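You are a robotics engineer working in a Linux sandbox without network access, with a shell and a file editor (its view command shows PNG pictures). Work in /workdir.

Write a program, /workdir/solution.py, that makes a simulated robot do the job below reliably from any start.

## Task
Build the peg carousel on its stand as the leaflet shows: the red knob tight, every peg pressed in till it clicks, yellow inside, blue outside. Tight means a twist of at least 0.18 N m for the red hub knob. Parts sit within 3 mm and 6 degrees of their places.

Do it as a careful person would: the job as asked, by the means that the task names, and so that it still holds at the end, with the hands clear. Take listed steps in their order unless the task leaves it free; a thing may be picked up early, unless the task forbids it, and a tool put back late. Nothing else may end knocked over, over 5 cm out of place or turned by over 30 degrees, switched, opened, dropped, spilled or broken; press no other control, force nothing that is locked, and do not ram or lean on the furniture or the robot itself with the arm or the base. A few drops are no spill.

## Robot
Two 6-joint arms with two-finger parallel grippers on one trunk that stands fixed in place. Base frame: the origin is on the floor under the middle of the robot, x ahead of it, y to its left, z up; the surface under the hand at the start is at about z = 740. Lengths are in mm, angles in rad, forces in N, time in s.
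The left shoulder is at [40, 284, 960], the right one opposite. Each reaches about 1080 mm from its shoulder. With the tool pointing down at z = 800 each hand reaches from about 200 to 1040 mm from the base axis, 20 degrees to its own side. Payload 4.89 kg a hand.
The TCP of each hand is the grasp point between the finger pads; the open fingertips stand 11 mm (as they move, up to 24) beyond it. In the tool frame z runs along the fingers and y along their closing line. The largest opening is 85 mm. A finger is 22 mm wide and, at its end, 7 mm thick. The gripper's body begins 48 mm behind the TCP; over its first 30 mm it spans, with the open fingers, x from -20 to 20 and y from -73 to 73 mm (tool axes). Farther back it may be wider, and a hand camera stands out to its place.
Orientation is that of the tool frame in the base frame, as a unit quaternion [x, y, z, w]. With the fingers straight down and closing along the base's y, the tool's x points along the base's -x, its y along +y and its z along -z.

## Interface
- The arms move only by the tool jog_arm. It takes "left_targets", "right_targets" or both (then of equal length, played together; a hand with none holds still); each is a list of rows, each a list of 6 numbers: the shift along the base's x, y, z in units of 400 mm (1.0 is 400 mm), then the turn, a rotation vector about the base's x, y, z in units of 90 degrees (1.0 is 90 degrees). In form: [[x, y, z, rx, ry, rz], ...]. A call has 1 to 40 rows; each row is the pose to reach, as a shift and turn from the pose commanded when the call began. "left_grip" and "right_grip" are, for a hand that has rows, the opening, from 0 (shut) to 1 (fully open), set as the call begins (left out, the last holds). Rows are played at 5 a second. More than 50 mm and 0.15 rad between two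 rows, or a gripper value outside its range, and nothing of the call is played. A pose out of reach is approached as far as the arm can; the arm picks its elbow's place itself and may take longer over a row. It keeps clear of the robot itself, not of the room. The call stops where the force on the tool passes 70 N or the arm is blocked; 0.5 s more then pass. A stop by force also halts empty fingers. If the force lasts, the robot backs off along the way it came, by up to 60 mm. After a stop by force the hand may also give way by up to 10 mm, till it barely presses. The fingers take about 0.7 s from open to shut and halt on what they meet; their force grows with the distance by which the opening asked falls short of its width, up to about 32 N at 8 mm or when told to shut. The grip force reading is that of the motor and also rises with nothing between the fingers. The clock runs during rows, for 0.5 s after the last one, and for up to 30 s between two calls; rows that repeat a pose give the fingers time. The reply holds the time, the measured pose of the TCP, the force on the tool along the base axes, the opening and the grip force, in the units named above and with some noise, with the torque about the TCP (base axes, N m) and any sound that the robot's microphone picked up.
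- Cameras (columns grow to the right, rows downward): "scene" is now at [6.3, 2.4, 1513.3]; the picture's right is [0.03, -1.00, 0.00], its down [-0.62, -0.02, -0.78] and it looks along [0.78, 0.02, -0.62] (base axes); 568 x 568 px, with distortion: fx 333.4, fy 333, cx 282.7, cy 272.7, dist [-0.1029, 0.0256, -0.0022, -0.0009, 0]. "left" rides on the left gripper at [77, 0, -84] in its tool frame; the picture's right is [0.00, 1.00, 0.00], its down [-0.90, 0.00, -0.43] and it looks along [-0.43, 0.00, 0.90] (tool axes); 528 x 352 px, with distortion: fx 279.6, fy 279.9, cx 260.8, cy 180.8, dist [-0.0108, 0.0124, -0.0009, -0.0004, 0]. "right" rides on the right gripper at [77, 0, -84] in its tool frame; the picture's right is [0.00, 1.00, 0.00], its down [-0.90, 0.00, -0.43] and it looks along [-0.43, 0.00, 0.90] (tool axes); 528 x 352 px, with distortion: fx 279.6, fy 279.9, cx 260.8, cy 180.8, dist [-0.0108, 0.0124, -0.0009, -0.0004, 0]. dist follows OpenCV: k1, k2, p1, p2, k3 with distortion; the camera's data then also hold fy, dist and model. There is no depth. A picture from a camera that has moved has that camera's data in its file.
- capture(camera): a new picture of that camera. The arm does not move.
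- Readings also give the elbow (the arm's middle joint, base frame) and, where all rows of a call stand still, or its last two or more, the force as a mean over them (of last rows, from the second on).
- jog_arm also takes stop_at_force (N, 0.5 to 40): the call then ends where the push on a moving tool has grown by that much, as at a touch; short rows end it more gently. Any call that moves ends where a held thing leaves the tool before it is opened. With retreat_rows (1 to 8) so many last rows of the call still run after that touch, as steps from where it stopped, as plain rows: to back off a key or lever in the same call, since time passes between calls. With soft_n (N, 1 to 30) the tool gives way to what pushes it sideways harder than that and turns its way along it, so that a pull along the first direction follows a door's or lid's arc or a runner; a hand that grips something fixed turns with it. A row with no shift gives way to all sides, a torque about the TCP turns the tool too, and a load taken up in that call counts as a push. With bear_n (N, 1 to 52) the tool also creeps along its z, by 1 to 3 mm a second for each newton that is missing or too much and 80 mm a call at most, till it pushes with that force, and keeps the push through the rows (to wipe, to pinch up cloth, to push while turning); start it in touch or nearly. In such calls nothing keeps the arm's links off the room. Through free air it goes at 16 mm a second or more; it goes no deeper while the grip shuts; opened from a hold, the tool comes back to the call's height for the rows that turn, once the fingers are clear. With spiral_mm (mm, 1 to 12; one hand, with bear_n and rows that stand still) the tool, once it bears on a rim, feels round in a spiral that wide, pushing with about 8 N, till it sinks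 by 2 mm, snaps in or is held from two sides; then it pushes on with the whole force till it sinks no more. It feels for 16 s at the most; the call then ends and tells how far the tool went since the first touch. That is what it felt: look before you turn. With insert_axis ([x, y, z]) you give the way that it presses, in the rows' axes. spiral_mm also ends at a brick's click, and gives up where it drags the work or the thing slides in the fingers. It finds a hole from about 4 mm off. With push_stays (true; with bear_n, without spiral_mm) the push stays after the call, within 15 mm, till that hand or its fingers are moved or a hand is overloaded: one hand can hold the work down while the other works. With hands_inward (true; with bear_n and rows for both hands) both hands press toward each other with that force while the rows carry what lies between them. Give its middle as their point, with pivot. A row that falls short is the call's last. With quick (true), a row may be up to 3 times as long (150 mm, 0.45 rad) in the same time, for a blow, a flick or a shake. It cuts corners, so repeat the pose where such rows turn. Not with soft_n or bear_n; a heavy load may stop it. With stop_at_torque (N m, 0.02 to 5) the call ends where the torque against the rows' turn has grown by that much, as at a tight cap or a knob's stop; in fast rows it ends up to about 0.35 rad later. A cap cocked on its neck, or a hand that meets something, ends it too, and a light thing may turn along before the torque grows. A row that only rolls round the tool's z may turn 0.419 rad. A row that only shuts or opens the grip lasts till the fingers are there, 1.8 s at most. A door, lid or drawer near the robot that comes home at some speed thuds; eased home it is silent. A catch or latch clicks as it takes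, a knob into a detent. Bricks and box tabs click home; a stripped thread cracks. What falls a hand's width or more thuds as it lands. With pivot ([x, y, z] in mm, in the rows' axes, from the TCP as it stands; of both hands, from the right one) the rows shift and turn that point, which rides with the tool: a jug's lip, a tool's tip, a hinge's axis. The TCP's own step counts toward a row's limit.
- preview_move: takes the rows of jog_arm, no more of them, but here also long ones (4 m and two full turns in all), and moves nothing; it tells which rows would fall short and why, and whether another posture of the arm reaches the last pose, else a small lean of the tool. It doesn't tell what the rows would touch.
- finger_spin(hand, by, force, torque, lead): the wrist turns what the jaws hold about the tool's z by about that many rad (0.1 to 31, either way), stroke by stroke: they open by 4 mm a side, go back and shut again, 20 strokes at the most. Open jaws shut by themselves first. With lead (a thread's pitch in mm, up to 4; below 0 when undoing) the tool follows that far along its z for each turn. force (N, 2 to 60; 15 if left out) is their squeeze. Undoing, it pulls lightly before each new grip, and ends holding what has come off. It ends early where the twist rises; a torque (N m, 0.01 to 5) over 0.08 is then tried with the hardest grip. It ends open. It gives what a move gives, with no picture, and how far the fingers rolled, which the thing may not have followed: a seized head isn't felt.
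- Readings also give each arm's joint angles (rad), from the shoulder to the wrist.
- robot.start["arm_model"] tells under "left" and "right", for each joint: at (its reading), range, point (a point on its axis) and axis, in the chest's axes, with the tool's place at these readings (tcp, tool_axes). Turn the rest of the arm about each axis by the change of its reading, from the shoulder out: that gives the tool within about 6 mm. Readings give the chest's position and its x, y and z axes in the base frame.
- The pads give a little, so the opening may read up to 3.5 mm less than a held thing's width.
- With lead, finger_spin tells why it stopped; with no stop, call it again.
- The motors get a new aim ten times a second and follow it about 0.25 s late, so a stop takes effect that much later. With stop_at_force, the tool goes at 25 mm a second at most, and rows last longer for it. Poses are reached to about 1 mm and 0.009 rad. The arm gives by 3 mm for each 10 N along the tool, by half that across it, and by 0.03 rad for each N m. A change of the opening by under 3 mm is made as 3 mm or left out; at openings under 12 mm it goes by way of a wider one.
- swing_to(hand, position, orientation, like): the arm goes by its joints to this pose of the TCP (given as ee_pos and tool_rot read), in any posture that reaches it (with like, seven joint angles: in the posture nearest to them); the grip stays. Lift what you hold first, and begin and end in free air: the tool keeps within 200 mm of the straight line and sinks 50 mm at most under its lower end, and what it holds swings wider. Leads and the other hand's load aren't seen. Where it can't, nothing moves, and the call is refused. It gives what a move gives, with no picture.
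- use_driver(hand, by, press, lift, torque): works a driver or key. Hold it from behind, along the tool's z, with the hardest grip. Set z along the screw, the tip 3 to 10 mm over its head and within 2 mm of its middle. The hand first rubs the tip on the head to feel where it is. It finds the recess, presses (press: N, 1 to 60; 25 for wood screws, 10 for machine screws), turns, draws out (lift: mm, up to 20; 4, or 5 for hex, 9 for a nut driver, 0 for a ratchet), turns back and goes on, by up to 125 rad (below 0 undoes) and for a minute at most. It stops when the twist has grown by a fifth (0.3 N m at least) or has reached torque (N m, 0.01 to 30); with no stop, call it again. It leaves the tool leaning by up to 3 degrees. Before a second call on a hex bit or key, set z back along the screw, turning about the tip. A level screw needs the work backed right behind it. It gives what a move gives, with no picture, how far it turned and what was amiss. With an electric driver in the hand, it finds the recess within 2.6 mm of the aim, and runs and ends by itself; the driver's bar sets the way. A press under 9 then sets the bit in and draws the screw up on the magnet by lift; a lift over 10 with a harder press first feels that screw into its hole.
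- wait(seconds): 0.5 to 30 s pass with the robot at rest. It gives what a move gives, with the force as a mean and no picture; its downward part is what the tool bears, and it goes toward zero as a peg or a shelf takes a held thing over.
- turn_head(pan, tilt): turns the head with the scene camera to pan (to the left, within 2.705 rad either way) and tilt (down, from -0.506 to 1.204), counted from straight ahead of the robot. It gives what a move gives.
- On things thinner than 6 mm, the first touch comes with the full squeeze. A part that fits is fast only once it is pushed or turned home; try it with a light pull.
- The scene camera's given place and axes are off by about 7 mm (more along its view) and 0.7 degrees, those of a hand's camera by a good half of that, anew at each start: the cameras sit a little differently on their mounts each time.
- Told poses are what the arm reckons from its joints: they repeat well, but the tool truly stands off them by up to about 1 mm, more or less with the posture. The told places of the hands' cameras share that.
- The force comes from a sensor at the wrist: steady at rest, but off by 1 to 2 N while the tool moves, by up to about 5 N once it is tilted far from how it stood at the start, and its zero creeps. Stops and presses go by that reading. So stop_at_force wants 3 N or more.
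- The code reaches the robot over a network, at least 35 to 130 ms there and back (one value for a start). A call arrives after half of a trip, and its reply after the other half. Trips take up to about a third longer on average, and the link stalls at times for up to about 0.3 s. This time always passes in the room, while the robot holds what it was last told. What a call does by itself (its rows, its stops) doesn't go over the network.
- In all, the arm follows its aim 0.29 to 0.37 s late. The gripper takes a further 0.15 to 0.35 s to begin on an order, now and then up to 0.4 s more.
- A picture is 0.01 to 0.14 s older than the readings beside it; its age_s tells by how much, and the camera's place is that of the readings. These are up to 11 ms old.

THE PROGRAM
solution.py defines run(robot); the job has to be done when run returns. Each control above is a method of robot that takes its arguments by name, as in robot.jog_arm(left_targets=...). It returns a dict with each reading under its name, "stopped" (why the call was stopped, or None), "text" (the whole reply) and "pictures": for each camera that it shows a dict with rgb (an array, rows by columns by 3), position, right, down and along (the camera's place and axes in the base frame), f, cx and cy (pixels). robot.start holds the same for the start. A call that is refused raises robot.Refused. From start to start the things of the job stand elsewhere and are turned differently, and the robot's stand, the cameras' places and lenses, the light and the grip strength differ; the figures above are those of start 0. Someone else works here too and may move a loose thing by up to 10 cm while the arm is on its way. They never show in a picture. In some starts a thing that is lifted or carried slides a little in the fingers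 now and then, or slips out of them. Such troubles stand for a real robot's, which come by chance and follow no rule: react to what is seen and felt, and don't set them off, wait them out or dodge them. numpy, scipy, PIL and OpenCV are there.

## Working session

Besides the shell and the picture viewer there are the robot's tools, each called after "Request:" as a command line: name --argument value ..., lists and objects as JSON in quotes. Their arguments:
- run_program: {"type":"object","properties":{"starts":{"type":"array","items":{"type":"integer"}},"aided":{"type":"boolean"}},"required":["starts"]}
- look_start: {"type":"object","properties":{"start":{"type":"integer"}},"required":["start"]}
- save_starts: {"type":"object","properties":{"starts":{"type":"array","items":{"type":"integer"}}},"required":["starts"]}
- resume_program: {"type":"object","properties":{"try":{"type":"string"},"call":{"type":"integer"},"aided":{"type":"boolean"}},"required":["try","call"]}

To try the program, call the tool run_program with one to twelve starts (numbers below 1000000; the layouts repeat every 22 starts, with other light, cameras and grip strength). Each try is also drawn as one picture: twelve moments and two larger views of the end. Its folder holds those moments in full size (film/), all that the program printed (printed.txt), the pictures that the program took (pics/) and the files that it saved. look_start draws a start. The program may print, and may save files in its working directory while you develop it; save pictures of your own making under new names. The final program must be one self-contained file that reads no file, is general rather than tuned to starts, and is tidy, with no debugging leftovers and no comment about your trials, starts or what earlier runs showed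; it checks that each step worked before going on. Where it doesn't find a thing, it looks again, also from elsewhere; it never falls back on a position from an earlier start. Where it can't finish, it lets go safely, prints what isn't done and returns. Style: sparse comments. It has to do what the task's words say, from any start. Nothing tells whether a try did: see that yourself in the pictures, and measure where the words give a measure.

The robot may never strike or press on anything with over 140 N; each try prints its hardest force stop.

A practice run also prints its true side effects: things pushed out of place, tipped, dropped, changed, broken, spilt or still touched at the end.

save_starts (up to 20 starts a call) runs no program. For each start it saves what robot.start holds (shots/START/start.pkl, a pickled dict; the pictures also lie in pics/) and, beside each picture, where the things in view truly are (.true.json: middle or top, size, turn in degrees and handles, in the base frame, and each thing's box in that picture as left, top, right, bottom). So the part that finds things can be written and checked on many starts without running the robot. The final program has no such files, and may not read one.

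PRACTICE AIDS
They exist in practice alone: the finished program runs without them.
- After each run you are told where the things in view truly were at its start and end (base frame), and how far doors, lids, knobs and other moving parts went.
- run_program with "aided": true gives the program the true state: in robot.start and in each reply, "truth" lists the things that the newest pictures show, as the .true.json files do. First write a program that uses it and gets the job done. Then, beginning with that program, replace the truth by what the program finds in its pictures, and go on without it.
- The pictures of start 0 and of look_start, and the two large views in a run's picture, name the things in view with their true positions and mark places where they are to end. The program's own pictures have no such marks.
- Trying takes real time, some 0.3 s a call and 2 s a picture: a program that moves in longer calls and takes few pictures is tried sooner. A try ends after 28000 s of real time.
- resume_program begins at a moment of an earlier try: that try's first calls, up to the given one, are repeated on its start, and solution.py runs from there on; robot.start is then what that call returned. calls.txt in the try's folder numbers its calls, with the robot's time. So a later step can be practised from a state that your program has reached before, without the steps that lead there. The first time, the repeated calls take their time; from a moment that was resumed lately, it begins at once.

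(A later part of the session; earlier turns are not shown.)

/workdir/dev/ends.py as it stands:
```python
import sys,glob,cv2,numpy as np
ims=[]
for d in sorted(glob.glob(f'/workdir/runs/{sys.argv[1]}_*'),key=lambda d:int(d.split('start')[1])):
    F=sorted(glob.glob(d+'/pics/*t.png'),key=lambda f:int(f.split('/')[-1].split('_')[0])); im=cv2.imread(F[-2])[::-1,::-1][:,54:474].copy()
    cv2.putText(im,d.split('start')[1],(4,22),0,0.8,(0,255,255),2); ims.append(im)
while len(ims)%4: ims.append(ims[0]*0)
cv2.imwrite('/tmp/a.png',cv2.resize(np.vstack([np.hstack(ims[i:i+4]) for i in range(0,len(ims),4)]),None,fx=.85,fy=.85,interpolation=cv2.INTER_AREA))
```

Request:
run_program --starts '[3301,3303,3305,3306,3307,3311,3312,3315,3317,3318,3319,3320]'

```text
start 3301: the program ran to its end; ended at 985 s after 522 calls; force stops 0; side effects: none; picture: runs/035_start3301/film.png
truly, at the start (base frame, mm): carousel arm middle [734.0, 76.0, 748.0], turned -85.0 degrees; carousel arm middle [820.0, 138.0, 748.0], turned -103.0 degrees; carousel arm middle [849.0, 116.0, 748.0], turned -102.0 degrees; carousel arm middle [890.0, 98.0, 748.0], turned -102.0 degrees; carousel arm middle [1023.0, 35.0, 748.0], turned -115.0 degrees; carousel arm middle [962.0, 111.0, 748.0], turned -97.0 degrees; locking disc middle [975.0, -470.0, 748.0], turned -79.0 degrees; red hub knob middle [818.0, -500.0, 749.0], turned -85.0 degrees; yellow swivel peg middle [582.0, -440.0, 784.0], turned -78.0 degrees; yellow swivel peg middle [674.0, -580.0, 784.0], turned -78.0 degrees; yellow swivel peg middle [711.0, -466.0, 784.0], turned -78.0 degrees; yellow swivel peg middle [604.0, -542.0, 784.0], turned -78.0 degrees; yellow swivel peg middle [641.0, -428.0, 784.0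], turned -78.0 degrees; yellow swivel peg middle [732.0, -568.0, 784.0], turned -78.0 degrees; blue swivel peg middle [652.0, -479.0, 784.0], turned -78.0 degrees; blue swivel peg middle [593.0, -491.0, 784.0], turned -78.0 degrees
truly, at the end (base frame, mm): carousel arm middle [884.0, -158.0, 837.0], turned 18.0 degrees; carousel arm middle [815.0, -96.0, 837.0], turned 77.0 degrees; carousel arm middle [707.0, -215.0, 837.0], turned -161.0 degrees; carousel arm middle [726.0, -124.0, 837.0], turned 138.0 degrees; carousel arm middle [776.0, -277.0, 837.0], turned -102.0 degrees; carousel arm middle [865.0, -248.0, 837.0], turned -41.0 degrees; locking disc middle [795.0, -187.0, 853.0], turned -65.0 degrees; red hub knob middle [795.0, -187.0, 870.0], turned -86.0 degrees; yellow swivel peg middle [775.0, -279.0, 873.0], turned 77.0 degrees; yellow swivel peg middle [724.0, -122.0, 873.0], turned -42.0 degrees; yellow swivel peg middle [886.0, -157.0, 873.0], turned 17.0 degrees; yellow swivel peg middle [705.0, -216.0, 873.0], turned 17.0 degrees; yellow swivel peg middle [816.0, -94.0, 873.0], turned 78.0 degrees; yellow swivel peg middle [866.0, -249.0, 873.0], turned -42.0 degrees; blue swivel peg middle [829.0, -35.0, 873.0], turned 78.0 degrees; blue swivel peg middle [943.0, -138.0, 873.0], turned 18.0 degrees
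The carousel is built.

start 3303: the program ran to its end; ended at 1880 s after 764 calls; force stops 0; side effects: none; picture: runs/035_start3303/film.png
truly, at the start (base frame, mm): carousel arm middle [675.0, 180.0, 748.0], turned -128.0 degrees; carousel arm middle [776.0, 236.0, 748.0], turned -100.0 degrees; carousel arm middle [830.0, 253.0, 748.0], turned -90.0 degrees; carousel arm middle [874.0, 259.0, 748.0], turned -94.0 degrees; carousel arm middle [920.0, 307.0, 748.0], turned -96.0 degrees; carousel arm middle [1041.0, 225.0, 748.0], turned -102.0 degrees; locking disc middle [970.0, -241.0, 748.0], turned -107.0 degrees; red hub knob middle [1000.0, -347.0, 749.0], turned -115.0 degrees; yellow swivel peg middle [645.0, -264.0, 784.0], turned -55.0 degrees; yellow swivel peg middle [784.0, -357.0, 784.0], turned -55.0 degrees; yellow swivel peg middle [774.0, -238.0, 784.0], turned -55.0 degrees; yellow swivel peg middle [705.0, -349.0, 784.0], turned -55.0 degrees; yellow swivel peg middle [695.0, -230.0, 784.0], turned -55.0 degrees; yellow swivel peg middle [833.0, -323.0, 784.0], turned -55.0 degrees; blue swivel peg middle [724.0, -272.0, 784.0], turned -55.0 degrees; blue swivel peg middle [675.0, -307.0, 784.0], turned -55.0 degrees
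truly, at the end (base frame, mm): carousel arm middle [819.0, -119.0, 837.0], turned -93.0 degrees; carousel arm middle [741.0, -68.0, 837.0], turned -153.0 degrees; carousel arm middle [828.0, 66.0, 837.0], turned 87.0 degrees; carousel arm middle [907.0, 16.0, 837.0], turned 27.0 degrees; carousel arm middle [746.0, 24.0, 837.0], turned 147.0 degrees; carousel arm middle [902.0, -77.0, 837.0], turned -33.0 degrees; locking disc middle [818.0, -164.0, 748.0], turned 146.0 degrees; red hub knob middle [1000.0, -347.0, 749.0], turned -115.0 degrees; yellow swivel peg middle [645.0, -264.0, 784.0], turned -55.0 degrees; yellow swivel peg middle [784.0, -357.0, 784.0], turned -55.0 degrees; yellow swivel peg middle [774.0, -238.0, 784.0], turned -55.0 degrees; yellow swivel peg middle [705.0, -349.0, 784.0], turned -55.0 degrees; yellow swivel peg middle [695.0, -230.0, 784.0], turned -55.0 degrees; yellow swivel peg middle [833.0, -323.0, 784.0], turned -55.0 degrees; blue swivel peg middle [724.0, -272.0, 784.0], turned -55.0 degrees; blue swivel peg middle [675.0, -307.0, 784.0], turned -55.0 degrees
Setback: the white arm has slipped out.
Setback: the teal disc has slipped out.
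Setback: no teal disc can be found and reached.
Setback: no teal disc can be found and reached.
Setback: the teal disc is not where it was.
Setback: no teal disc can be found and reached.
Setback: the right hand has no clear way.
Setback: the right hand has no clear way.
Not done: the right hand has no clear way; 1 x teal disc not fitted; 1 x red knob not fitted; 6 x yellow peg not fitted; 6 x blue peg not fitted.

start 3305: the program ran to its end; ended at 1092 s after 557 calls; force stops 0; side effects: none; picture: runs/035_start3305/film.png
truly, at the start (base frame, mm): carousel arm middle [594.0, 397.0, 748.0], turned -68.0 degrees; carousel arm middle [661.0, 415.0, 748.0], turned -58.0 degrees; carousel arm middle [719.0, 464.0, 748.0], turned -84.0 degrees; carousel arm middle [778.0, 469.0, 748.0], turned -79.0 degrees; carousel arm middle [923.0, 467.0, 748.0], turned -56.0 degrees; carousel arm middle [822.0, 534.0, 748.0], turned -60.0 degrees; locking disc middle [997.0, 15.0, 748.0], turned -75.0 degrees; red hub knob middle [1061.0, -82.0, 749.0], turned -69.0 degrees; yellow swivel peg middle [802.0, -70.0, 784.0], turned -102.0 degrees; yellow swivel peg middle [829.0, -235.0, 784.0], turned -102.0 degrees; yellow swivel peg middle [909.0, -146.0, 784.0], turned -102.0 degrees; yellow swivel peg middle [781.0, -172.0, 784.0], turned -102.0 degrees; yellow swivel peg middle [861.0, -83.0, 784.0], turned -102.0 degrees; yellow swivel peg middle [888.0, -248.0, 784.0], turned -102.0 degrees; blue swivel peg middle [851.0, -134.0, 784.0], turned -102.0 degrees; blue swivel peg middle [792.0, -121.0, 784.0], turned -102.0 degrees
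truly, at the end (base frame, mm): carousel arm middle [784.0, 274.0, 837.0], turned 103.0 degrees; carousel arm middle [873.0, 246.0, 837.0], turned 43.0 degrees; carousel arm middle [715.0, 209.0, 837.0], turned 164.0 degrees; carousel arm middle [737.0, 119.0, 837.0], turned -136.0 degrees; carousel arm middle [893.0, 155.0, 837.0], turned -17.0 degrees; carousel arm middle [826.0, 92.0, 837.0], turned -76.0 degrees; locking disc middle [805.0, 183.0, 853.0], turned -66.0 degrees; red hub knob middle [805.0, 183.0, 870.0], turned 127.0 degrees; yellow swivel peg middle [736.0, 118.0, 873.0], turned -137.0 degrees; yellow swivel peg middle [783.0, 276.0, 873.0], turned 103.0 degrees; yellow swivel peg middle [827.0, 90.0, 873.0], turned -77.0 degrees; yellow swivel peg middle [895.0, 155.0, 873.0], turned -17.0 degrees; yellow swivel peg middle [874.0, 247.0, 873.0], turned 44.0 degrees; yellow swivel peg middle [713.0, 210.0, 873.0], turned 163.0 degrees; blue swivel peg middle [656.0, 227.0, 873.0], turned 164.0 degrees; blue swivel peg middle [918.0, 288.0, 873.0], turned 44.0 degrees
Setback: the white arm is not where it was.
The carousel is built.

start 3306: the program ran to its end; ended at 1119 s after 570 calls; force stops 0; side effects: none; picture: runs/035_start3306/film.png
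truly, at the start (base frame, mm): carousel arm middle [650.0, 196.0, 748.0], turned -76.0 degrees; carousel arm middle [750.0, 266.0, 748.0], turned -93.0 degrees; carousel arm middle [805.0, 290.0, 748.0], turned -88.0 degrees; carousel arm middle [852.0, 320.0, 748.0], turned -87.0 degrees; carousel arm middle [986.0, 289.0, 748.0], turned -83.0 degrees; carousel arm middle [898.0, 272.0, 748.0], turned -87.0 degrees; locking disc middle [1035.0, -210.0, 748.0], turned -117.0 degrees; red hub knob middle [1047.0, -341.0, 749.0], turned -105.0 degrees; yellow swivel peg middle [665.0, -251.0, 784.0], turned -80.0 degrees; yellow swivel peg middle [752.0, -394.0, 784.0], turned -80.0 degrees; yellow swivel peg middle [792.0, -281.0, 784.0], turned -80.0 degrees; yellow swivel peg middle [683.0, -353.0, 784.0], turned -80.0 degrees; yellow swivel peg middle [724.0, -240.0, 784.0], turned -80.0 degrees; yellow swivel peg middle [811.0, -383.0, 784.0], turned -80.0 degrees; blue swivel peg middle [733.0, -291.0, 784.0], turned -80.0 degrees; blue swivel peg middle [674.0, -302.0, 784.0], turned -80.0 degrees
truly, at the end (base frame, mm): carousel arm middle [820.0, 103.0, 837.0], turned 92.0 degrees; carousel arm middle [741.0, 54.0, 837.0], turned 152.0 degrees; carousel arm middle [902.0, 59.0, 837.0], turned 32.0 degrees; carousel arm middle [826.0, -83.0, 837.0], turned -88.0 degrees; carousel arm middle [904.0, -34.0, 837.0], turned -28.0 degrees; carousel arm middle [744.0, -39.0, 837.0], turned -148.0 degrees; locking disc middle [823.0, 10.0, 853.0], turned -118.0 degrees; red hub knob middle [823.0, 10.0, 870.0], turned -161.0 degrees; yellow swivel peg middle [820.0, 105.0, 873.0], turned -88.0 degrees; yellow swivel peg middle [742.0, -40.0, 873.0], turned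 31.0 degrees; yellow swivel peg middle [739.0, 55.0, 873.0], turned -29.0 degrees; yellow swivel peg middle [826.0, -85.0, 873.0], turned 91.0 degrees; yellow swivel peg middle [904.0, 60.0, 873.0], turned 32.0 degrees; yellow swivel peg middle [906.0, -35.0, 873.0], turned -28.0 degrees; blue swivel peg middle [818.0, 165.0, 873.0], turned -87.0 degrees; blue swivel peg middle [828.0, -145.0, 873.0], turned 92.0 degrees
Setback: the teal disc has slipped out.
The carousel is built.

start 3307: the program ran to its end; ended at 1268 s after 619 calls; force stops 0; side effects: none; picture: runs/035_start3307/film.png
truly, at the start (base frame, mm): carousel arm middle [706.0, 321.0, 748.0], turned -77.0 degrees; carousel arm middle [757.0, 344.0, 748.0], turned -85.0 degrees; carousel arm middle [800.0, 295.0, 748.0], turned -89.0 degrees; carousel arm middle [848.0, 395.0, 748.0], turned -84.0 degrees; carousel arm middle [1004.0, 261.0, 748.0], turned -81.0 degrees; carousel arm middle [921.0, 412.0, 748.0], turned -77.0 degrees; locking disc middle [994.0, -163.0, 748.0], turned -76.0 degrees; red hub knob middle [955.0, -318.0, 749.0], turned -88.0 degrees; yellow swivel peg middle [688.0, -181.0, 784.0], turned -59.0 degrees; yellow swivel peg middle [820.0, -283.0, 784.0], turned -59.0 degrees; yellow swivel peg middle [817.0, -163.0, 784.0], turned -59.0 degrees; yellow swivel peg middle [742.0, -270.0, 784.0], turned -59.0 degrees; yellow swivel peg middle [739.0, -150.0, 784.0], turned -59.0 degrees; yellow swivel peg middle [872.0, -251.0, 784.0], turned -59.0 degrees; blue swivel peg middle [766.0, -194.0, 784.0], turned -59.0 degrees; blue swivel peg middle [715.0, -225.0, 784.0], turned -59.0 degrees
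truly, at the end (base frame, mm): carousel arm middle [835.0, -32.0, 837.0], turned -87.0 degrees; carousel arm middle [753.0, 10.0, 837.0], turned -146.0 degrees; carousel arm middle [909.0, 112.0, 837.0], turned 34.0 degrees; carousel arm middle [748.0, 102.0, 837.0], turned 154.0 degrees; carousel arm middle [914.0, 18.0, 837.0], turned -27.0 degrees; carousel arm middle [826.0, 154.0, 837.0], turned 93.0 degrees; locking disc middle [831.0, 61.0, 853.0], turned -75.0 degrees; red hub knob middle [831.0, 61.0, 870.0], turned -116.0 degrees; yellow swivel peg middle [826.0, 156.0, 873.0], turned -88.0 degrees; yellow swivel peg middle [915.0, 17.0, 873.0], turned -28.0 degrees; yellow swivel peg middle [752.0, 9.0, 873.0], turned 32.0 degrees; yellow swivel peg middle [911.0, 113.0, 873.0], turned 33.0 degrees; yellow swivel peg middle [747.0, 103.0, 873.0], turned -28.0 degrees; yellow swivel peg middle [836.0, -34.0, 873.0], turned 94.0 degrees; blue swivel peg middle [702.0, -24.0, 873.0], turned 33.0 degrees; blue swivel peg middle [823.0, 215.0, 873.0], turned -87.0 degrees
The carousel is built.

start 3311: the program ran to its end; ended at 1232 s after 617 calls; force stops 0; side effects: none; picture: runs/035_start3311/film.png
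truly, at the start (base frame, mm): carousel arm middle [671.0, 234.0, 748.0], turned -125.0 degrees; carousel arm middle [776.0, 277.0, 748.0], turned -86.0 degrees; carousel arm middle [814.0, 343.0, 748.0], turned -89.0 degrees; carousel arm middle [853.0, 276.0, 748.0], turned -91.0 degrees; carousel arm middle [900.0, 335.0, 748.0], turned -85.0 degrees; carousel arm middle [946.0, 301.0, 748.0], turned -93.0 degrees; locking disc middle [1035.0, -219.0, 748.0], turned -83.0 degrees; red hub knob middle [956.0, -344.0, 749.0], turned -112.0 degrees; yellow swivel peg middle [652.0, -215.0, 784.0], turned -68.0 degrees; yellow swivel peg middle [767.0, -336.0, 784.0], turned -68.0 degrees; yellow swivel peg middle [783.0, -217.0, 784.0], turned -68.0 degrees; yellow swivel peg middle [691.0, -311.0, 784.0], turned -68.0 degrees; yellow swivel peg middle [707.0, -192.0, 784.0], turned -68.0 degrees; yellow swivel peg middle [822.0, -313.0, 784.0], turned -68.0 degrees; blue swivel peg middle [727.0, -240.0, 784.0], turned -68.0 degrees; blue swivel peg middle [672.0, -263.0, 784.0], turned -68.0 degrees
truly, at the end (base frame, mm): carousel arm middle [915.0, -7.0, 837.0], turned -28.0 degrees; carousel arm middle [832.0, 130.0, 837.0], turned 91.0 degrees; carousel arm middle [913.0, 85.0, 837.0], turned 32.0 degrees; carousel arm middle [835.0, -56.0, 837.0], turned -89.0 degrees; carousel arm middle [754.0, -11.0, 837.0], turned -149.0 degrees; carousel arm middle [753.0, 82.0, 837.0], turned 152.0 degrees; locking disc middle [834.0, 38.0, 853.0], turned -85.0 degrees; red hub knob middle [834.0, 37.0, 870.0], turned -119.0 degrees; yellow swivel peg middle [832.0, 132.0, 873.0], turned -89.0 degrees; yellow swivel peg middle [917.0, -8.0, 873.0], turned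 -29.0 degrees; yellow swivel peg middle [752.0, -12.0, 873.0], turned 32.0 degrees; yellow swivel peg middle [915.0, 86.0, 873.0], turned 31.0 degrees; yellow swivel peg middle [751.0, 83.0, 873.0], turned -29.0 degrees; yellow swivel peg middle [835.0, -58.0, 873.0], turned 91.0 degrees; blue swivel peg middle [837.0, -118.0, 873.0], turned 91.0 degrees; blue swivel peg middle [830.0, 192.0, 873.0], turned -89.0 degrees
The carousel is built.

start 3312: the program ran to its end; ended at 1277 s after 698 calls; force stops 0; side effects: none; picture: runs/035_start3312/film.png
truly, at the start (base frame, mm): carousel arm middle [714.0, 370.0, 748.0], turned -94.0 degrees; carousel arm middle [780.0, 333.0, 748.0], turned -85.0 degrees; carousel arm middle [818.0, 366.0, 748.0], turned -89.0 degrees; carousel arm middle [858.0, 356.0, 748.0], turned -89.0 degrees; carousel arm middle [1007.0, 269.0, 748.0], turned -74.0 degrees; carousel arm middle [925.0, 413.0, 748.0], turned -77.0 degrees; locking disc middle [1050.0, -172.0, 748.0], turned -55.0 degrees; red hub knob middle [946.0, -287.0, 749.0], turned -87.0 degrees; yellow swivel peg middle [717.0, -169.0, 784.0], turned -71.0 degrees; yellow swivel peg middle [823.0, -298.0, 784.0], turned -71.0 degrees; yellow swivel peg middle [847.0, -180.0, 784.0], turned -71.0 degrees; yellow swivel peg middle [750.0, -268.0, 784.0], turned -71.0 degrees; yellow swivel peg middle [773.0, -150.0, 784.0], turned -71.0 degrees; yellow swivel peg middle [880.0, -279.0, 784.0], turned -71.0 degrees; blue swivel peg middle [790.0, -199.0, 784.0], turned -71.0 degrees; blue swivel peg middle [733.0, -218.0, 784.0], turned -71.0 degrees
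truly, at the end (base frame, mm): carousel arm middle [856.0, -33.0, 837.0], turned -86.0 degrees; carousel arm middle [773.0, 7.0, 837.0], turned -145.0 degrees; carousel arm middle [933.0, 17.0, 837.0], turned -27.0 degrees; carousel arm middle [767.0, 101.0, 837.0], turned 153.0 degrees; carousel arm middle [928.0, 110.0, 837.0], turned 33.0 degrees; carousel arm middle [845.0, 152.0, 837.0], turned 94.0 degrees; locking disc middle [851.0, 59.0, 853.0], turned -47.0 degrees; red hub knob middle [850.0, 59.0, 870.0], turned -63.0 degrees; yellow swivel peg middle [845.0, 154.0, 873.0], turned -86.0 degrees; yellow swivel peg middle [935.0, 16.0, 873.0], turned -27.0 degrees; yellow swivel peg middle [765.0, 102.0, 873.0], turned -27.0 degrees; yellow swivel peg middle [930.0, 112.0, 873.0], turned 33.0 degrees; yellow swivel peg middle [771.0, 6.0, 873.0], turned 33.0 degrees; yellow swivel peg middle [856.0, -35.0, 873.0], turned 94.0 degrees; blue swivel peg middle [712.0, 129.0, 873.0], turned -27.0 degrees; blue swivel peg middle [841.0, 214.0, 873.0], turned -86.0 degrees
Setback: the white arm has slipped out.
Setback: the white arm has slipped out.
Setback: the yellow peg did not go in.
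Setback: the blue peg is not to be felt in its place.
The carousel is built.

start 3315: the program ran to its end; ended at 935 s after 527 calls; force stops 0; side effects: none; picture: runs/035_start3315/film.png
truly, at the start (base frame, mm): carousel arm middle [710.0, 215.0, 748.0], turned -114.0 degrees; carousel arm middle [786.0, 323.0, 748.0], turned -95.0 degrees; carousel arm middle [833.0, 266.0, 748.0], turned -94.0 degrees; carousel arm middle [874.0, 273.0, 748.0], turned -91.0 degrees; carousel arm middle [923.0, 272.0, 748.0], turned -88.0 degrees; carousel arm middle [1029.0, 267.0, 748.0], turned -67.0 degrees; locking disc middle [977.0, -215.0, 748.0], turned -66.0 degrees; red hub knob middle [1010.0, -348.0, 749.0], turned -93.0 degrees; yellow swivel peg middle [747.0, -272.0, 784.0], turned -122.0 degrees; yellow swivel peg middle [714.0, -436.0, 784.0], turned -122.0 degrees; yellow swivel peg middle [820.0, -380.0, 784.0], turned -122.0 degrees; yellow swivel peg middle [691.0, -360.0, 784.0], turned -122.0 degrees; yellow swivel peg middle [798.0, -304.0, 784.0], turned -122.0 degrees; yellow swivel peg middle [765.0, -468.0, 784.0], turned -122.0 degrees; blue swivel peg middle [770.0, -348.0, 784.0], turned -122.0 degrees; blue swivel peg middle [719.0, -316.0, 784.0], turned -122.0 degrees
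truly, at the end (base frame, mm): carousel arm middle [756.0, 14.0, 837.0], turned 149.0 degrees; carousel arm middle [833.0, -127.0, 837.0], turned -91.0 degrees; carousel arm middle [916.0, 12.0, 837.0], turned 30.0 degrees; carousel arm middle [754.0, -79.0, 837.0], turned -150.0 degrees; carousel arm middle [836.0, 59.0, 837.0], turned 89.0 degrees; carousel arm middle [915.0, -81.0, 837.0], turned -30.0 degrees; locking disc middle [835.0, -33.0, 853.0], turned -44.0 degrees; red hub knob middle [835.0, -33.0, 870.0], turned -95.0 degrees; yellow swivel peg middle [753.0, -80.0, 873.0], turned -151.0 degrees; yellow swivel peg middle [917.0, -82.0, 873.0], turned 150.0 degrees; yellow swivel peg middle [754.0, 15.0, 873.0], turned 149.0 degrees; yellow swivel peg middle [833.0, -129.0, 873.0], turned -91.0 degrees; yellow swivel peg middle [917.0, 13.0, 873.0], turned -150.0 degrees; yellow swivel peg middle [836.0, 61.0, 873.0], turned -91.0 degrees; blue swivel peg middle [837.0, 121.0, 873.0], turned -91.0 degrees; blue swivel peg middle [832.0, -189.0, 873.0], turned -91.0 degrees
Setback: the white arm is not where it was.
The carousel is built.

start 3317: the program ran to its end; ended at 1225 s after 678 calls; force stops 0; side effects: none; picture: runs/035_start3317/film.png
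truly, at the start (base frame, mm): carousel arm middle [722.0, 167.0, 748.0], turned -111.0 degrees; carousel arm middle [820.0, 168.0, 748.0], turned -95.0 degrees; carousel arm middle [859.0, 125.0, 748.0], turned -102.0 degrees; carousel arm middle [924.0, 147.0, 748.0], turned -103.0 degrees; carousel arm middle [955.0, 125.0, 748.0], turned -102.0 degrees; carousel arm middle [1010.0, -13.0, 748.0], turned -86.0 degrees; locking disc middle [888.0, -405.0, 748.0], turned -71.0 degrees; red hub knob middle [863.0, -523.0, 749.0], turned -78.0 degrees; yellow swivel peg middle [622.0, -383.0, 784.0], turned -107.0 degrees; yellow swivel peg middle [633.0, -550.0, 784.0], turned -107.0 degrees; yellow swivel peg middle [721.0, -468.0, 784.0], turned -107.0 degrees; yellow swivel peg middle [591.0, -482.0, 784.0], turned -107.0 degrees; yellow swivel peg middle [679.0, -401.0, 784.0], turned -107.0 degrees; yellow swivel peg middle [690.0, -568.0, 784.0], turned -107.0 degrees; blue swivel peg middle [664.0, -450.0, 784.0], turned -107.0 degrees; blue swivel peg middle [606.0, -433.0, 784.0], turned -107.0 degrees
truly, at the end (base frame, mm): carousel arm middle [908.0, -130.0, 837.0], turned 18.0 degrees; carousel arm middle [750.0, -97.0, 837.0], turned 138.0 degrees; carousel arm middle [731.0, -188.0, 837.0], turned -161.0 degrees; carousel arm middle [838.0, -68.0, 837.0], turned 79.0 degrees; locking disc middle [819.0, -159.0, 853.0], turned -50.0 degrees; red hub knob middle [819.0, -159.0, 870.0], turned -63.0 degrees; yellow swivel peg middle [799.0, -252.0, 873.0], turned -101.0 degrees; yellow swivel peg middle [838.0, -66.0, 873.0], turned 78.0 degrees; yellow swivel peg middle [729.0, -189.0, 873.0], turned -162.0 degrees; yellow swivel peg middle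 [910.0, -129.0, 873.0], turned 18.0 degrees; yellow swivel peg middle [890.0, -223.0, 873.0], turned 138.0 degrees; yellow swivel peg middle [749.0, -95.0, 873.0], turned -43.0 degrees; blue swivel peg middle [786.0, -311.0, 873.0], turned -103.0 degrees; blue swivel peg middle [850.0, -7.0, 873.0], turned -102.0 degrees; blue swivel peg middle [673.0, -208.0, 873.0], turned 19.0 degrees; blue swivel peg middle [935.0, -263.0, 873.0], turned -42.0 degrees
The carousel is built.

start 3318: the program ran to its end; ended at 1134 s after 584 calls; force stops 0; side effects: none; picture: runs/035_start3318/film.png
truly, at the start (base frame, mm): carousel arm middle [746.0, 215.0, 748.0], turned -62.0 degrees; carousel arm middle [830.0, 246.0, 748.0], turned -98.0 degrees; carousel arm middle [872.0, 240.0, 748.0], turned -94.0 degrees; carousel arm middle [919.0, 270.0, 748.0], turned -97.0 degrees; carousel arm middle [1042.0, 165.0, 748.0], turned -85.0 degrees; carousel arm middle [971.0, 209.0, 748.0], turned -96.0 degrees; locking disc middle [945.0, -270.0, 748.0], turned -81.0 degrees; red hub knob middle [919.0, -415.0, 749.0], turned -134.0 degrees; yellow swivel peg middle [726.0, -256.0, 784.0], turned -117.0 degrees; yellow swivel peg middle [709.0, -422.0, 784.0], turned -117.0 degrees; yellow swivel peg middle [809.0, -356.0, 784.0], turned -117.0 degrees; yellow swivel peg middle [679.0, -349.0, 784.0], turned -117.0 degrees; yellow swivel peg middle [779.0, -283.0, 784.0], turned -117.0 degrees; yellow swivel peg middle [762.0, -449.0, 784.0], turned -117.0 degrees; blue swivel peg middle [756.0, -329.0, 784.0], turned -117.0 degrees; blue swivel peg middle [702.0, -302.0, 784.0], turned -117.0 degrees
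truly, at the end (base frame, mm): carousel arm middle [774.0, -21.0, 837.0], turned 143.0 degrees; carousel arm middle [858.0, 15.0, 837.0], turned 84.0 degrees; carousel arm middle [763.0, -114.0, 837.0], turned -156.0 degrees; carousel arm middle [923.0, -133.0, 837.0], turned -36.0 degrees; carousel arm middle [837.0, -169.0, 837.0], turned -96.0 degrees; carousel arm middle [933.0, -39.0, 837.0], turned 25.0 degrees; locking disc middle [848.0, -78.0, 853.0], turned -27.0 degrees; red hub knob middle [848.0, -77.0, 870.0], turned -120.0 degrees; yellow swivel peg middle [761.0, -115.0, 873.0], turned -157.0 degrees; yellow swivel peg middle [837.0, -171.0, 873.0], turned -97.0 degrees; yellow swivel peg middle [858.0, 17.0, 873.0], turned -97.0 degrees; yellow swivel peg middle [935.0, -38.0, 873.0], turned -156.0 degrees; yellow swivel peg middle [772.0, -20.0, 873.0], turned 144.0 degrees; yellow swivel peg middle [924.0, -134.0, 873.0], turned 143.0 degrees; blue swivel peg middle [725.0, 16.0, 873.0], turned 144.0 degrees; blue swivel peg middle [973.0, -169.0, 873.0], turned 143.0 degrees
The carousel is built.

start 3319: the program ran to its end; ended at 1000 s after 528 calls; force stops 0; side effects: none; picture: runs/035_start3319/film.png
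truly, at the start (base frame, mm): carousel arm middle [629.0, 302.0, 748.0], turned -113.0 degrees; carousel arm middle [738.0, 251.0, 748.0], turned -86.0 degrees; carousel arm middle [784.0, 319.0, 748.0], turned -89.0 degrees; carousel arm middle [832.0, 332.0, 748.0], turned -91.0 degrees; carousel arm middle [873.0, 349.0, 748.0], turned -86.0 degrees; carousel arm middle [929.0, 375.0, 748.0], turned -97.0 degrees; locking disc middle [1001.0, -198.0, 748.0], turned -101.0 degrees; red hub knob middle [1054.0, -312.0, 749.0], turned -78.0 degrees; yellow swivel peg middle [700.0, -238.0, 784.0], turned -82.0 degrees; yellow swivel peg middle [782.0, -383.0, 784.0], turned -82.0 degrees; yellow swivel peg middle [826.0, -272.0, 784.0], turned -82.0 degrees; yellow swivel peg middle [715.0, -341.0, 784.0], turned -82.0 degrees; yellow swivel peg middle [759.0, -229.0, 784.0], turned -82.0 degrees; yellow swivel peg middle [841.0, -375.0, 784.0], turned -82.0 degrees; blue swivel peg middle [767.0, -281.0, 784.0], turned -82.0 degrees; blue swivel peg middle [707.0, -289.0, 784.0], turned -82.0 degrees
truly, at the end (base frame, mm): carousel arm middle [735.0, 78.0, 837.0], turned 154.0 degrees; carousel arm middle [895.0, 90.0, 837.0], turned 34.0 degrees; carousel arm middle [812.0, 131.0, 837.0], turned 94.0 degrees; carousel arm middle [742.0, -15.0, 837.0], turned -145.0 degrees; carousel arm middle [825.0, -55.0, 837.0], turned -85.0 degrees; carousel arm middle [902.0, -3.0, 837.0], turned -26.0 degrees; locking disc middle [819.0, 38.0, 853.0], turned -95.0 degrees; red hub knob middle [818.0, 38.0, 870.0], turned -91.0 degrees; yellow swivel peg middle [825.0, -57.0, 873.0], turned 95.0 degrees; yellow swivel peg middle [740.0, -16.0, 873.0], turned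 35.0 degrees; yellow swivel peg middle [812.0, 133.0, 873.0], turned 95.0 degrees; yellow swivel peg middle [733.0, 79.0, 873.0], turned -26.0 degrees; yellow swivel peg middle [897.0, 91.0, 873.0], turned 34.0 degrees; yellow swivel peg middle [903.0, -4.0, 873.0], turned -27.0 degrees; blue swivel peg middle [679.0, 105.0, 873.0], turned -26.0 degrees; blue swivel peg middle [808.0, 193.0, 873.0], turned -86.0 degrees
Setback: the white arm is not where it was.
The carousel is built.

start 3320: the program ran to its end; ended at 1070 s after 552 calls; force stops 0; side effects: none; picture: runs/035_start3320/film.png
truly, at the start (base frame, mm): carousel arm middle [634.0, 462.0, 748.0], turned -70.0 degrees; carousel arm middle [582.0, 339.0, 748.0], turned -56.0 degrees; carousel arm middle [716.0, 479.0, 748.0], turned -82.0 degrees; carousel arm middle [765.0, 546.0, 748.0], turned -77.0 degrees; carousel arm middle [825.0, 470.0, 748.0], turned -75.0 degrees; carousel arm middle [913.0, 458.0, 748.0], turned -53.0 degrees; locking disc middle [1041.0, -16.0, 748.0], turned -70.0 degrees; red hub knob middle [1073.0, -98.0, 749.0], turned -52.0 degrees; yellow swivel peg middle [797.0, -19.0, 784.0], turned -84.0 degrees; yellow swivel peg middle [873.0, -167.0, 784.0], turned -84.0 degrees; yellow swivel peg middle [922.0, -58.0, 784.0], turned -84.0 degrees; yellow swivel peg middle [808.0, -122.0, 784.0], turned -84.0 degrees; yellow swivel peg middle [857.0, -12.0, 784.0], turned -84.0 degrees; yellow swivel peg middle [932.0, -161.0, 784.0], turned -84.0 degrees; blue swivel peg middle [862.0, -64.0, 784.0], turned -84.0 degrees; blue swivel peg middle [802.0, -70.0, 784.0], turned -84.0 degrees
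truly, at the end (base frame, mm): carousel arm middle [835.0, 103.0, 837.0], turned -75.0 degrees; carousel arm middle [901.0, 168.0, 837.0], turned -15.0 degrees; carousel arm middle [722.0, 219.0, 837.0], turned 164.0 degrees; carousel arm middle [745.0, 129.0, 837.0], turned -136.0 degrees; carousel arm middle [789.0, 284.0, 837.0], turned 105.0 degrees; carousel arm middle [879.0, 258.0, 837.0], turned 45.0 degrees; locking disc middle [812.0, 193.0, 853.0], turned -28.0 degrees; red hub knob middle [812.0, 193.0, 870.0], turned -147.0 degrees; yellow swivel peg middle [721.0, 219.0, 873.0], turned -17.0 degrees; yellow swivel peg middle [836.0, 101.0, 873.0], turned -76.0 degrees; yellow swivel peg middle [880.0, 260.0, 873.0], turned 45.0 degrees; yellow swivel peg middle [903.0, 168.0, 873.0], turned -16.0 degrees; yellow swivel peg middle [744.0, 127.0, 873.0], turned -137.0 degrees; yellow swivel peg middle [788.0, 286.0, 873.0], turned -75.0 degrees; blue swivel peg middle [701.0, 85.0, 873.0], turned -135.0 degrees; blue swivel peg middle [663.0, 236.0, 873.0], turned -16.0 degrees
Setback: the white arm is not where it was.
The carousel is built.
```

```bash
cd /workdir && cmp solution.py /tmp/solution_clean_v6.py && echo same && python3 dev/ends.py 035 && ls runs | tail -14
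```

```text
same
033_start68
034_start71
035_start3301
035_start3303
035_start3305
035_start3306
035_start3307
035_start3311
035_start3312
035_start3315
035_start3317
035_start3318
035_start3319
035_start3320
```

View /tmp/a.png

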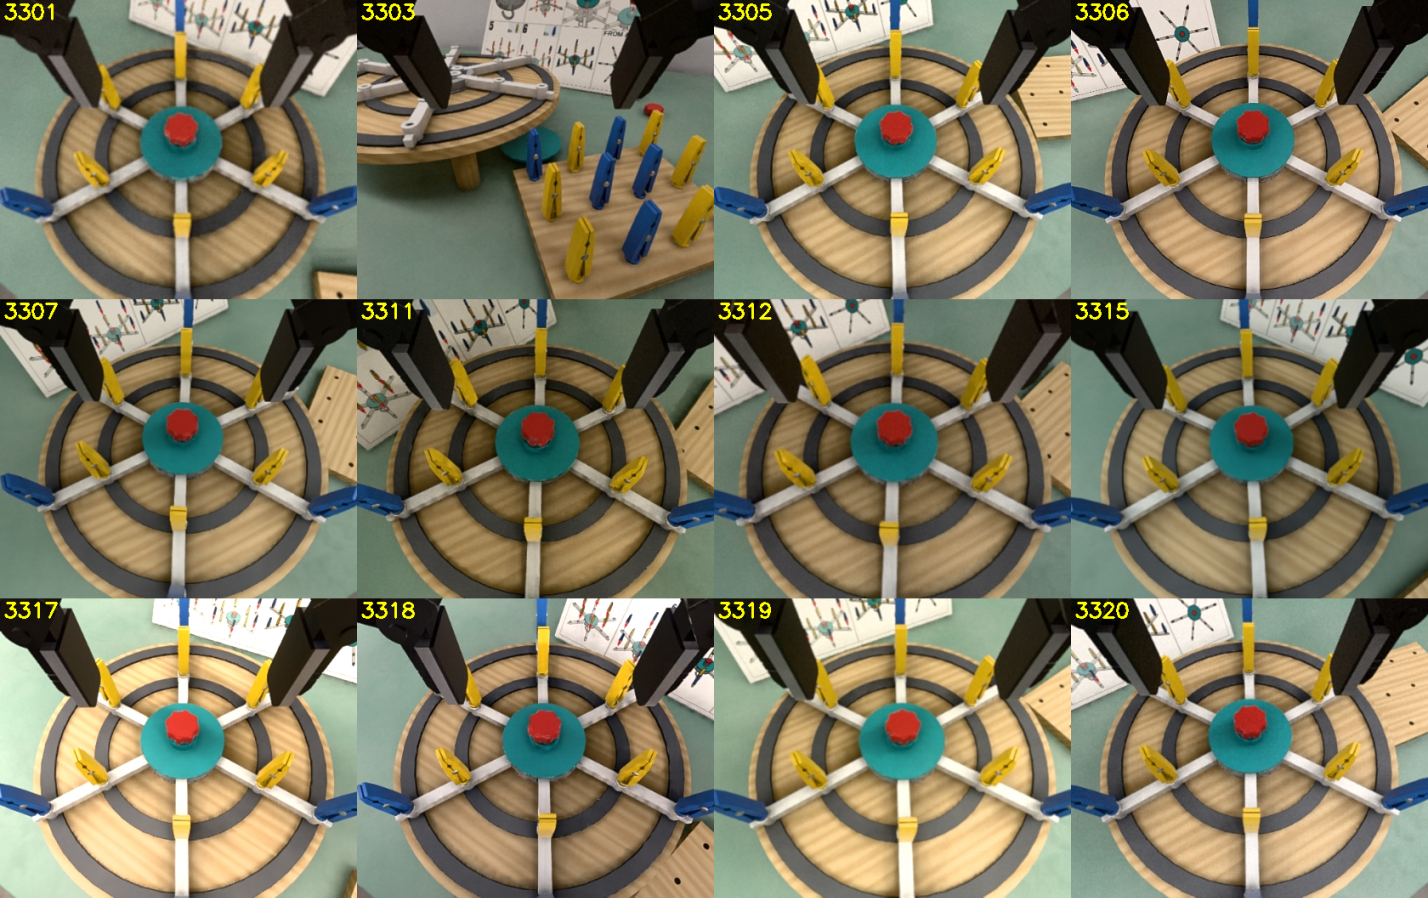

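```bash
cd /workdir && ls runs/035_start3303 && head -5 runs/035_start3303/calls.txt | cut -c1-300 && ls runs/035_start3303/pics/*.png | wc -l && ls runs/035_start3303/pics/*.png | sed 's/.*\///' | sort -n | tr '\n' ' '; echo; cat dev/v.py; cat dev/trace.py
```

```text
calls.txt
film
film.png
pics
printed.txt
solution.py
1 3.6 s jog_arm
2 6.7 s jog_arm
3 6.7 s capture
4 9.4 s jog_arm
5 9.4 s capture
230
000_left.png 000_right.png 000_scene.png 004_right.png 006_right.png 009_right.png 011_right.png 014_right.png 016_right.png 019_right.png 021_right.png 024_right.png 031_left.png 033_left.png 036_left.png 038_left.png 041_left.png 043_left.png 046_left.png 048_left.png 050_left.png 054_left.png 059_left.png 064_left.png 070_left.png 074_left.png 079_left.png 087_left.png 089_left.png 092_left.png 094_left.png 099_left.png 103_left.png 107_left.png 112_left.png 116_left.png 120_left.png 125_left.png 131_left.png 138_right.png 142_right.png 146_right.png 151_right.png 157_left.png 161_left.png 165_left.png 170_left.png 180_left.png 189_left.png 193_left.png 197_left.png 200_left.png 206_left.png 212_right.png 217_right.png 222_right.png 226_right.png 228_right.png 230_right.png 240_right.png 242_right.png 245_right.png 247_right.png 256_right.png 258_right.png 260_right.png 262_right.png 271_right.png 273_right.png 275_right.png 277_right.png 285_right.png 287_right.png 289_right.png 291_right.png 299_right.png 301_right.png 303_right.png 305_right.png 313_right.png 315_right.png 317_right.png 319_right.png 327_right.png 329_right.png 331_right.png 333_right.png 341_right.png 343_right.png 345_right.png 347_right.png 355_right.png 357_right.png 359_right.png 361_right.png 369_right.png 371_right.png 373_right.png 375_right.png 382_right.png 385_right.png 387_right.png 389_right.png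 396_right.png 398_right.png 400_right.png 403_right.png 405_right.png 407_right.png 409_right.png 411_right.png 418_right.png 421_right.png 423_right.png 425_right.png 432_right.png 434_right.png 436_right.png 438_right.png 446_right.png 448_right.png 450_right.png 452_right.png 459_right.png 462_right.png 464_right.png 466_right.png 473_right.png 475_right.png 477_right.png 479_right.png 487_right.png 489_right.png 491_right.png 493_right.png 500_right.png 502_right.png 505_right.png 507_right.png 514_right.png 516_right.png 518_right.png 520_right.png 528_right.png 530_right.png 532_right.png 534_right.png 541_right.png 543_right.png 545_right.png 547_right.png 555_right.png 557_right.png 559_right.png 561_right.png 568_right.png 570_right.png 572_right.png 574_right.png 577_right.png 579_right.png 581_right.png 583_right.png 590_right.png 598_right.png 602_right.png 608_right.png 610_right.png 612_right.png 614_right.png 622_right.png 631_right.png 633_right.png 635_right.png 637_right.png 644_right.png 646_right.png 648_right.png 650_right.png 658_right.png 660_right.png 662_right.png 664_right.png 672_right.png 674_right.png 676_right.png 678_right.png 686_right.png 688_right.png 690_right.png 692_right.png 699_right.png 702_right.png 704_right.png 706_right.png 715_right.png 717_right.png 719_right.png 721_right.png 728_right.png 730_right.png 732_right.png 734_right.png 744_right.png 746_right.png 748_right.png 750_right.png 758_right.png 760_right.png 762_right.png 764_right.png 767_right.png 776_right.png 778_right.png 780_right.png 782_right.png 784_right.png 786_right.png 788_right.png 790_right.png 792_right.png 802_right.png 804_right.png 806_right.png 808_right.png 810_right.png 819_right.png 821_right.png 823_right.png 825_right.png 
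# usage: v.py run scale cols overlay n...
exec(open('/workdir/dev/data.py').read())
run=sys.argv[1]; R=rec(run); N=[min(R,key=lambda k:abs(k-int(n))) for n in sys.argv[5:]]
sheet([drawn(run,n,float(sys.argv[2]),int(sys.argv[4])) for n in N],int(sys.argv[3]),'/tmp/a.png')


import pickle,time,traceback,warnings; warnings.filterwarnings("ignore","Gimbal")
np.set_printoptions(precision=2,suppress=True,linewidth=220)
_LOG=open('log.txt','w',buffering=1); _VIEWS=[]; _ST={'t':0,'n':0}
def log(*a): print('%4d %6.1f'%(_ST['n'],_ST['t']),*a,file=_LOG)
def P6(T): return '%s rpy%s'%(T[:3,3],Rotation.from_matrix(T[:3,:3]).as_euler('xyz',degrees=True).round(1))
class Spy:
    def __init__(s,r): s._r=r; s.start=r.start; s.Refused=r.Refused
    def __getattr__(s,name):
        f=getattr(s._r,name)
        def call(**k):
            _ST['n']+=1
            try: r=f(**k)
            except s.Refused as e: log('REFUSED',name,e); raise
            if name=='capture': return r
            _ST['t']=r.get('t',_ST['t']); side=k.get('hand') or ('left' if 'left_targets' in k else 'right')
            keys=tuple(x+':' for x in r); extra=[l for l in r['text'].split('\n') if l and not l.startswith(('t:','left_','right_','chest','head pan','truth','left joints allow','right joints allow'))]
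            log('   ',name[:4],side[0],len(k.get(side+'_targets',())),{a:(round(b,2) if isinstance(b,float) else b) for a,b in k.items() if 'targets' not in a and a!='hand'} or '','p',r[side+'_ee_pos'],'F',r[side+'_wrist_force'],'o',r[side+'_opening'],' | '.join(extra).replace('the force on the tool changed by as much as was asked; the commanded pose now lies on the row\'s line, as far along as the tool got','FORCE'))
            _ST['r']=r
            return r
        return call
def _wrap(owner,name,before=None,after=None):
    f=owner[name] if isinstance(owner,dict) else getattr(owner,name,None)
    if f is None: return
    def g(*a,**k):
        if before: log(name,before(*a,**k))
        t=time.process_time()
        try: r=f(*a,**k)
        except Setback as e: log('SETBACK in',name,e); raise
        if after: log('  ',name,after(r,*a,**k),'(%.1fs)'%(time.process_time()-t) if time.process_time()-t>0.5 else '')
        return r
    if isinstance(owner,dict): owner[name]=g
    else: setattr(owner,name,g)
def _look(v,h):
    _VIEWS.append(dict(n=_ST['n'],side=h.side,tool=h.pose,opening=h.opening,mount=h.mount,gain=h.gain,held=h.held and (h.held.kind,h.held.colour,h.held.pose),things=[(t.kind,t.colour,t.pose,bool(t.fitted_to)) for t in _ST['w'].bench.things] if _ST.get('w') and _ST['w'].bench else []))
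    pickle.dump(_VIEWS,open('views.pkl','wb')); return h.side
_wrap(Hand,'look',None,_look)
_wrap(globals(),'fit_pose',None,lambda r,m,pose,*a,**k:'share %.2f moved %s'%(r[1],P6(inverse(pose)@r[0])) if not _ST.get('quiet') else '')
_wrap(globals(),'calibrate',None,lambda r,*a:'mount %s stand %s share %.2f'%(r[0]*(1,1,1,57.3,57.3,57.3),r[1][:3,3],r[2]))
_n=Bench.notice; _l=log
def _notice(s,*a,**k):
    global log
    log=lambda *a:None
    try: r=_n(s,*a,**k)
    finally: log=_l
    log('   notice loose',{k:len(s.loose(k)) for k in('arm','disc','knob','peg')}); return r
Bench.notice=_notice
_wrap(Worker,'__init__',lambda s,*a:_ST.update(w=s))
_wrap(Worker,'pick',lambda s,w:'%s %s rest %d %s lean %.0f'%(w.hand.side,w.part.name,w.part.rest,P6(w.part.pose),np.arcsin((w.part.pose@w.grasp)[2,0])/-DEG))
_wrap(Worker,'set_down',lambda s,h,spot,*a,**k:P6(spot))
_wrap(Worker,'slip_on',lambda s,h,spot,*a,**k:P6(spot))
def _quiet(name,after):
    f=getattr(Bench,name)
    def g(s,*a,**k):
        global log
        old=log; log=lambda *a:None; p0=getattr(a[1],'pose',None)
        try: r=f(s,*a,**k)
        finally: log=old
        log('  ',name,after(r,s,p0,*a,**k)); return r
    setattr(Bench,name,g)
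_quiet('fit',lambda r,s,p0,v,t,*a,**k:'%s share %.2f moved %s'%(t.kind,r[1],P6(inverse(p0)@r[0])))
_quiet('spot_stray',lambda r,*a:r is not None and P6(r))
_quiet('notice_stray',lambda r,s,*a:'missing %s last %s rest %d %s'%(s.missing(),s.things[-1].name,s.things[-1].rest,P6(s.things[-1].pose)))
_STATES={}
def snap(w):
    B=w.bench; T=B.things
    _STATES[_ST['n']]=dict(things=[(t.kind,t.pose,t.colour,T.index(t.fitted_to) if t.fitted_to in T else None) for t in T],grid=B.grid[160,160],facing=B.facing,bare=np.packbits(B.bare>0.7),hands=[(h.mount,h.gain,h.aim) for h in w.hands])
    pickle.dump(_STATES,open('states.pkl','wb')); return '====='
def restore(w,d):
    T=[Thing(*t[:3]) for t in d['things']]
    for t,e in zip(T,d['things']): t.fitted_to=None if e[3] is None else T[e[3]]
    w.bench=B=Bench(frame(d['grid'])); B.stand=T[0]; B.things=T; B.facing=d['facing']; B.bare[:]=np.unpackbits(d['bare'])[:B.bare.size].reshape(B.bare.shape); w.planner=Planner(B,w.hands)
    for h,e in zip(w.hands,d['hands']): h.mount,h.gain,h.aim=e
def revive(robot,run,n):
    w=Job(Spy(robot)); _ST['n']=n; restore(w,pickle.load(open(f'/workdir/runs/{run}/states.pkl','rb'))[n]); return w
for _name in ('drag','recover','tighten','inspect','check_grip','leave','push_home','put_away','straighten','search'): _wrap(Job,_name,lambda *a,**k:'')
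for _name in ('clearing','righting','stopover','drag'): _wrap(Planner,_name,None,lambda r,s,p,*a:'PLAN %s %s %s'%(p.name,p.middle.round(),bool(r)))
def _tb(name):
    f=getattr(Job,name)
    def g(s):
        try: return f(s)
        except Setback: raise
        except Exception: log('CRASH',traceback.format_exc()); raise
    setattr(Job,name,g)
_tb('build'); _tb('stand_clear')
_wrap(Job,'touch',None,lambda r,*a:'TOUCH %.1f lean %.0f'%(r[1],np.arccos(min(1,-r[0].pose[2,2]))/DEG))
_lw=Worker.lower
def _lower(*a,**k): r=_lw(*a,**k); log('   lower HEIGHT %.1f'%r); return r
Worker.lower=staticmethod(_lower)
_wrap(Job,'fit_part',lambda s,sort:'%s %s'%(sort,snap(s)))
_wrap(Job,'inspect',None,lambda r,s:'ARMS %s'%np.array([wrap(yaw_of(a.pose)-yaw_of(s.slot_of(a)))/DEG for a in s.bench.fitted('arm')]).round(1))
```

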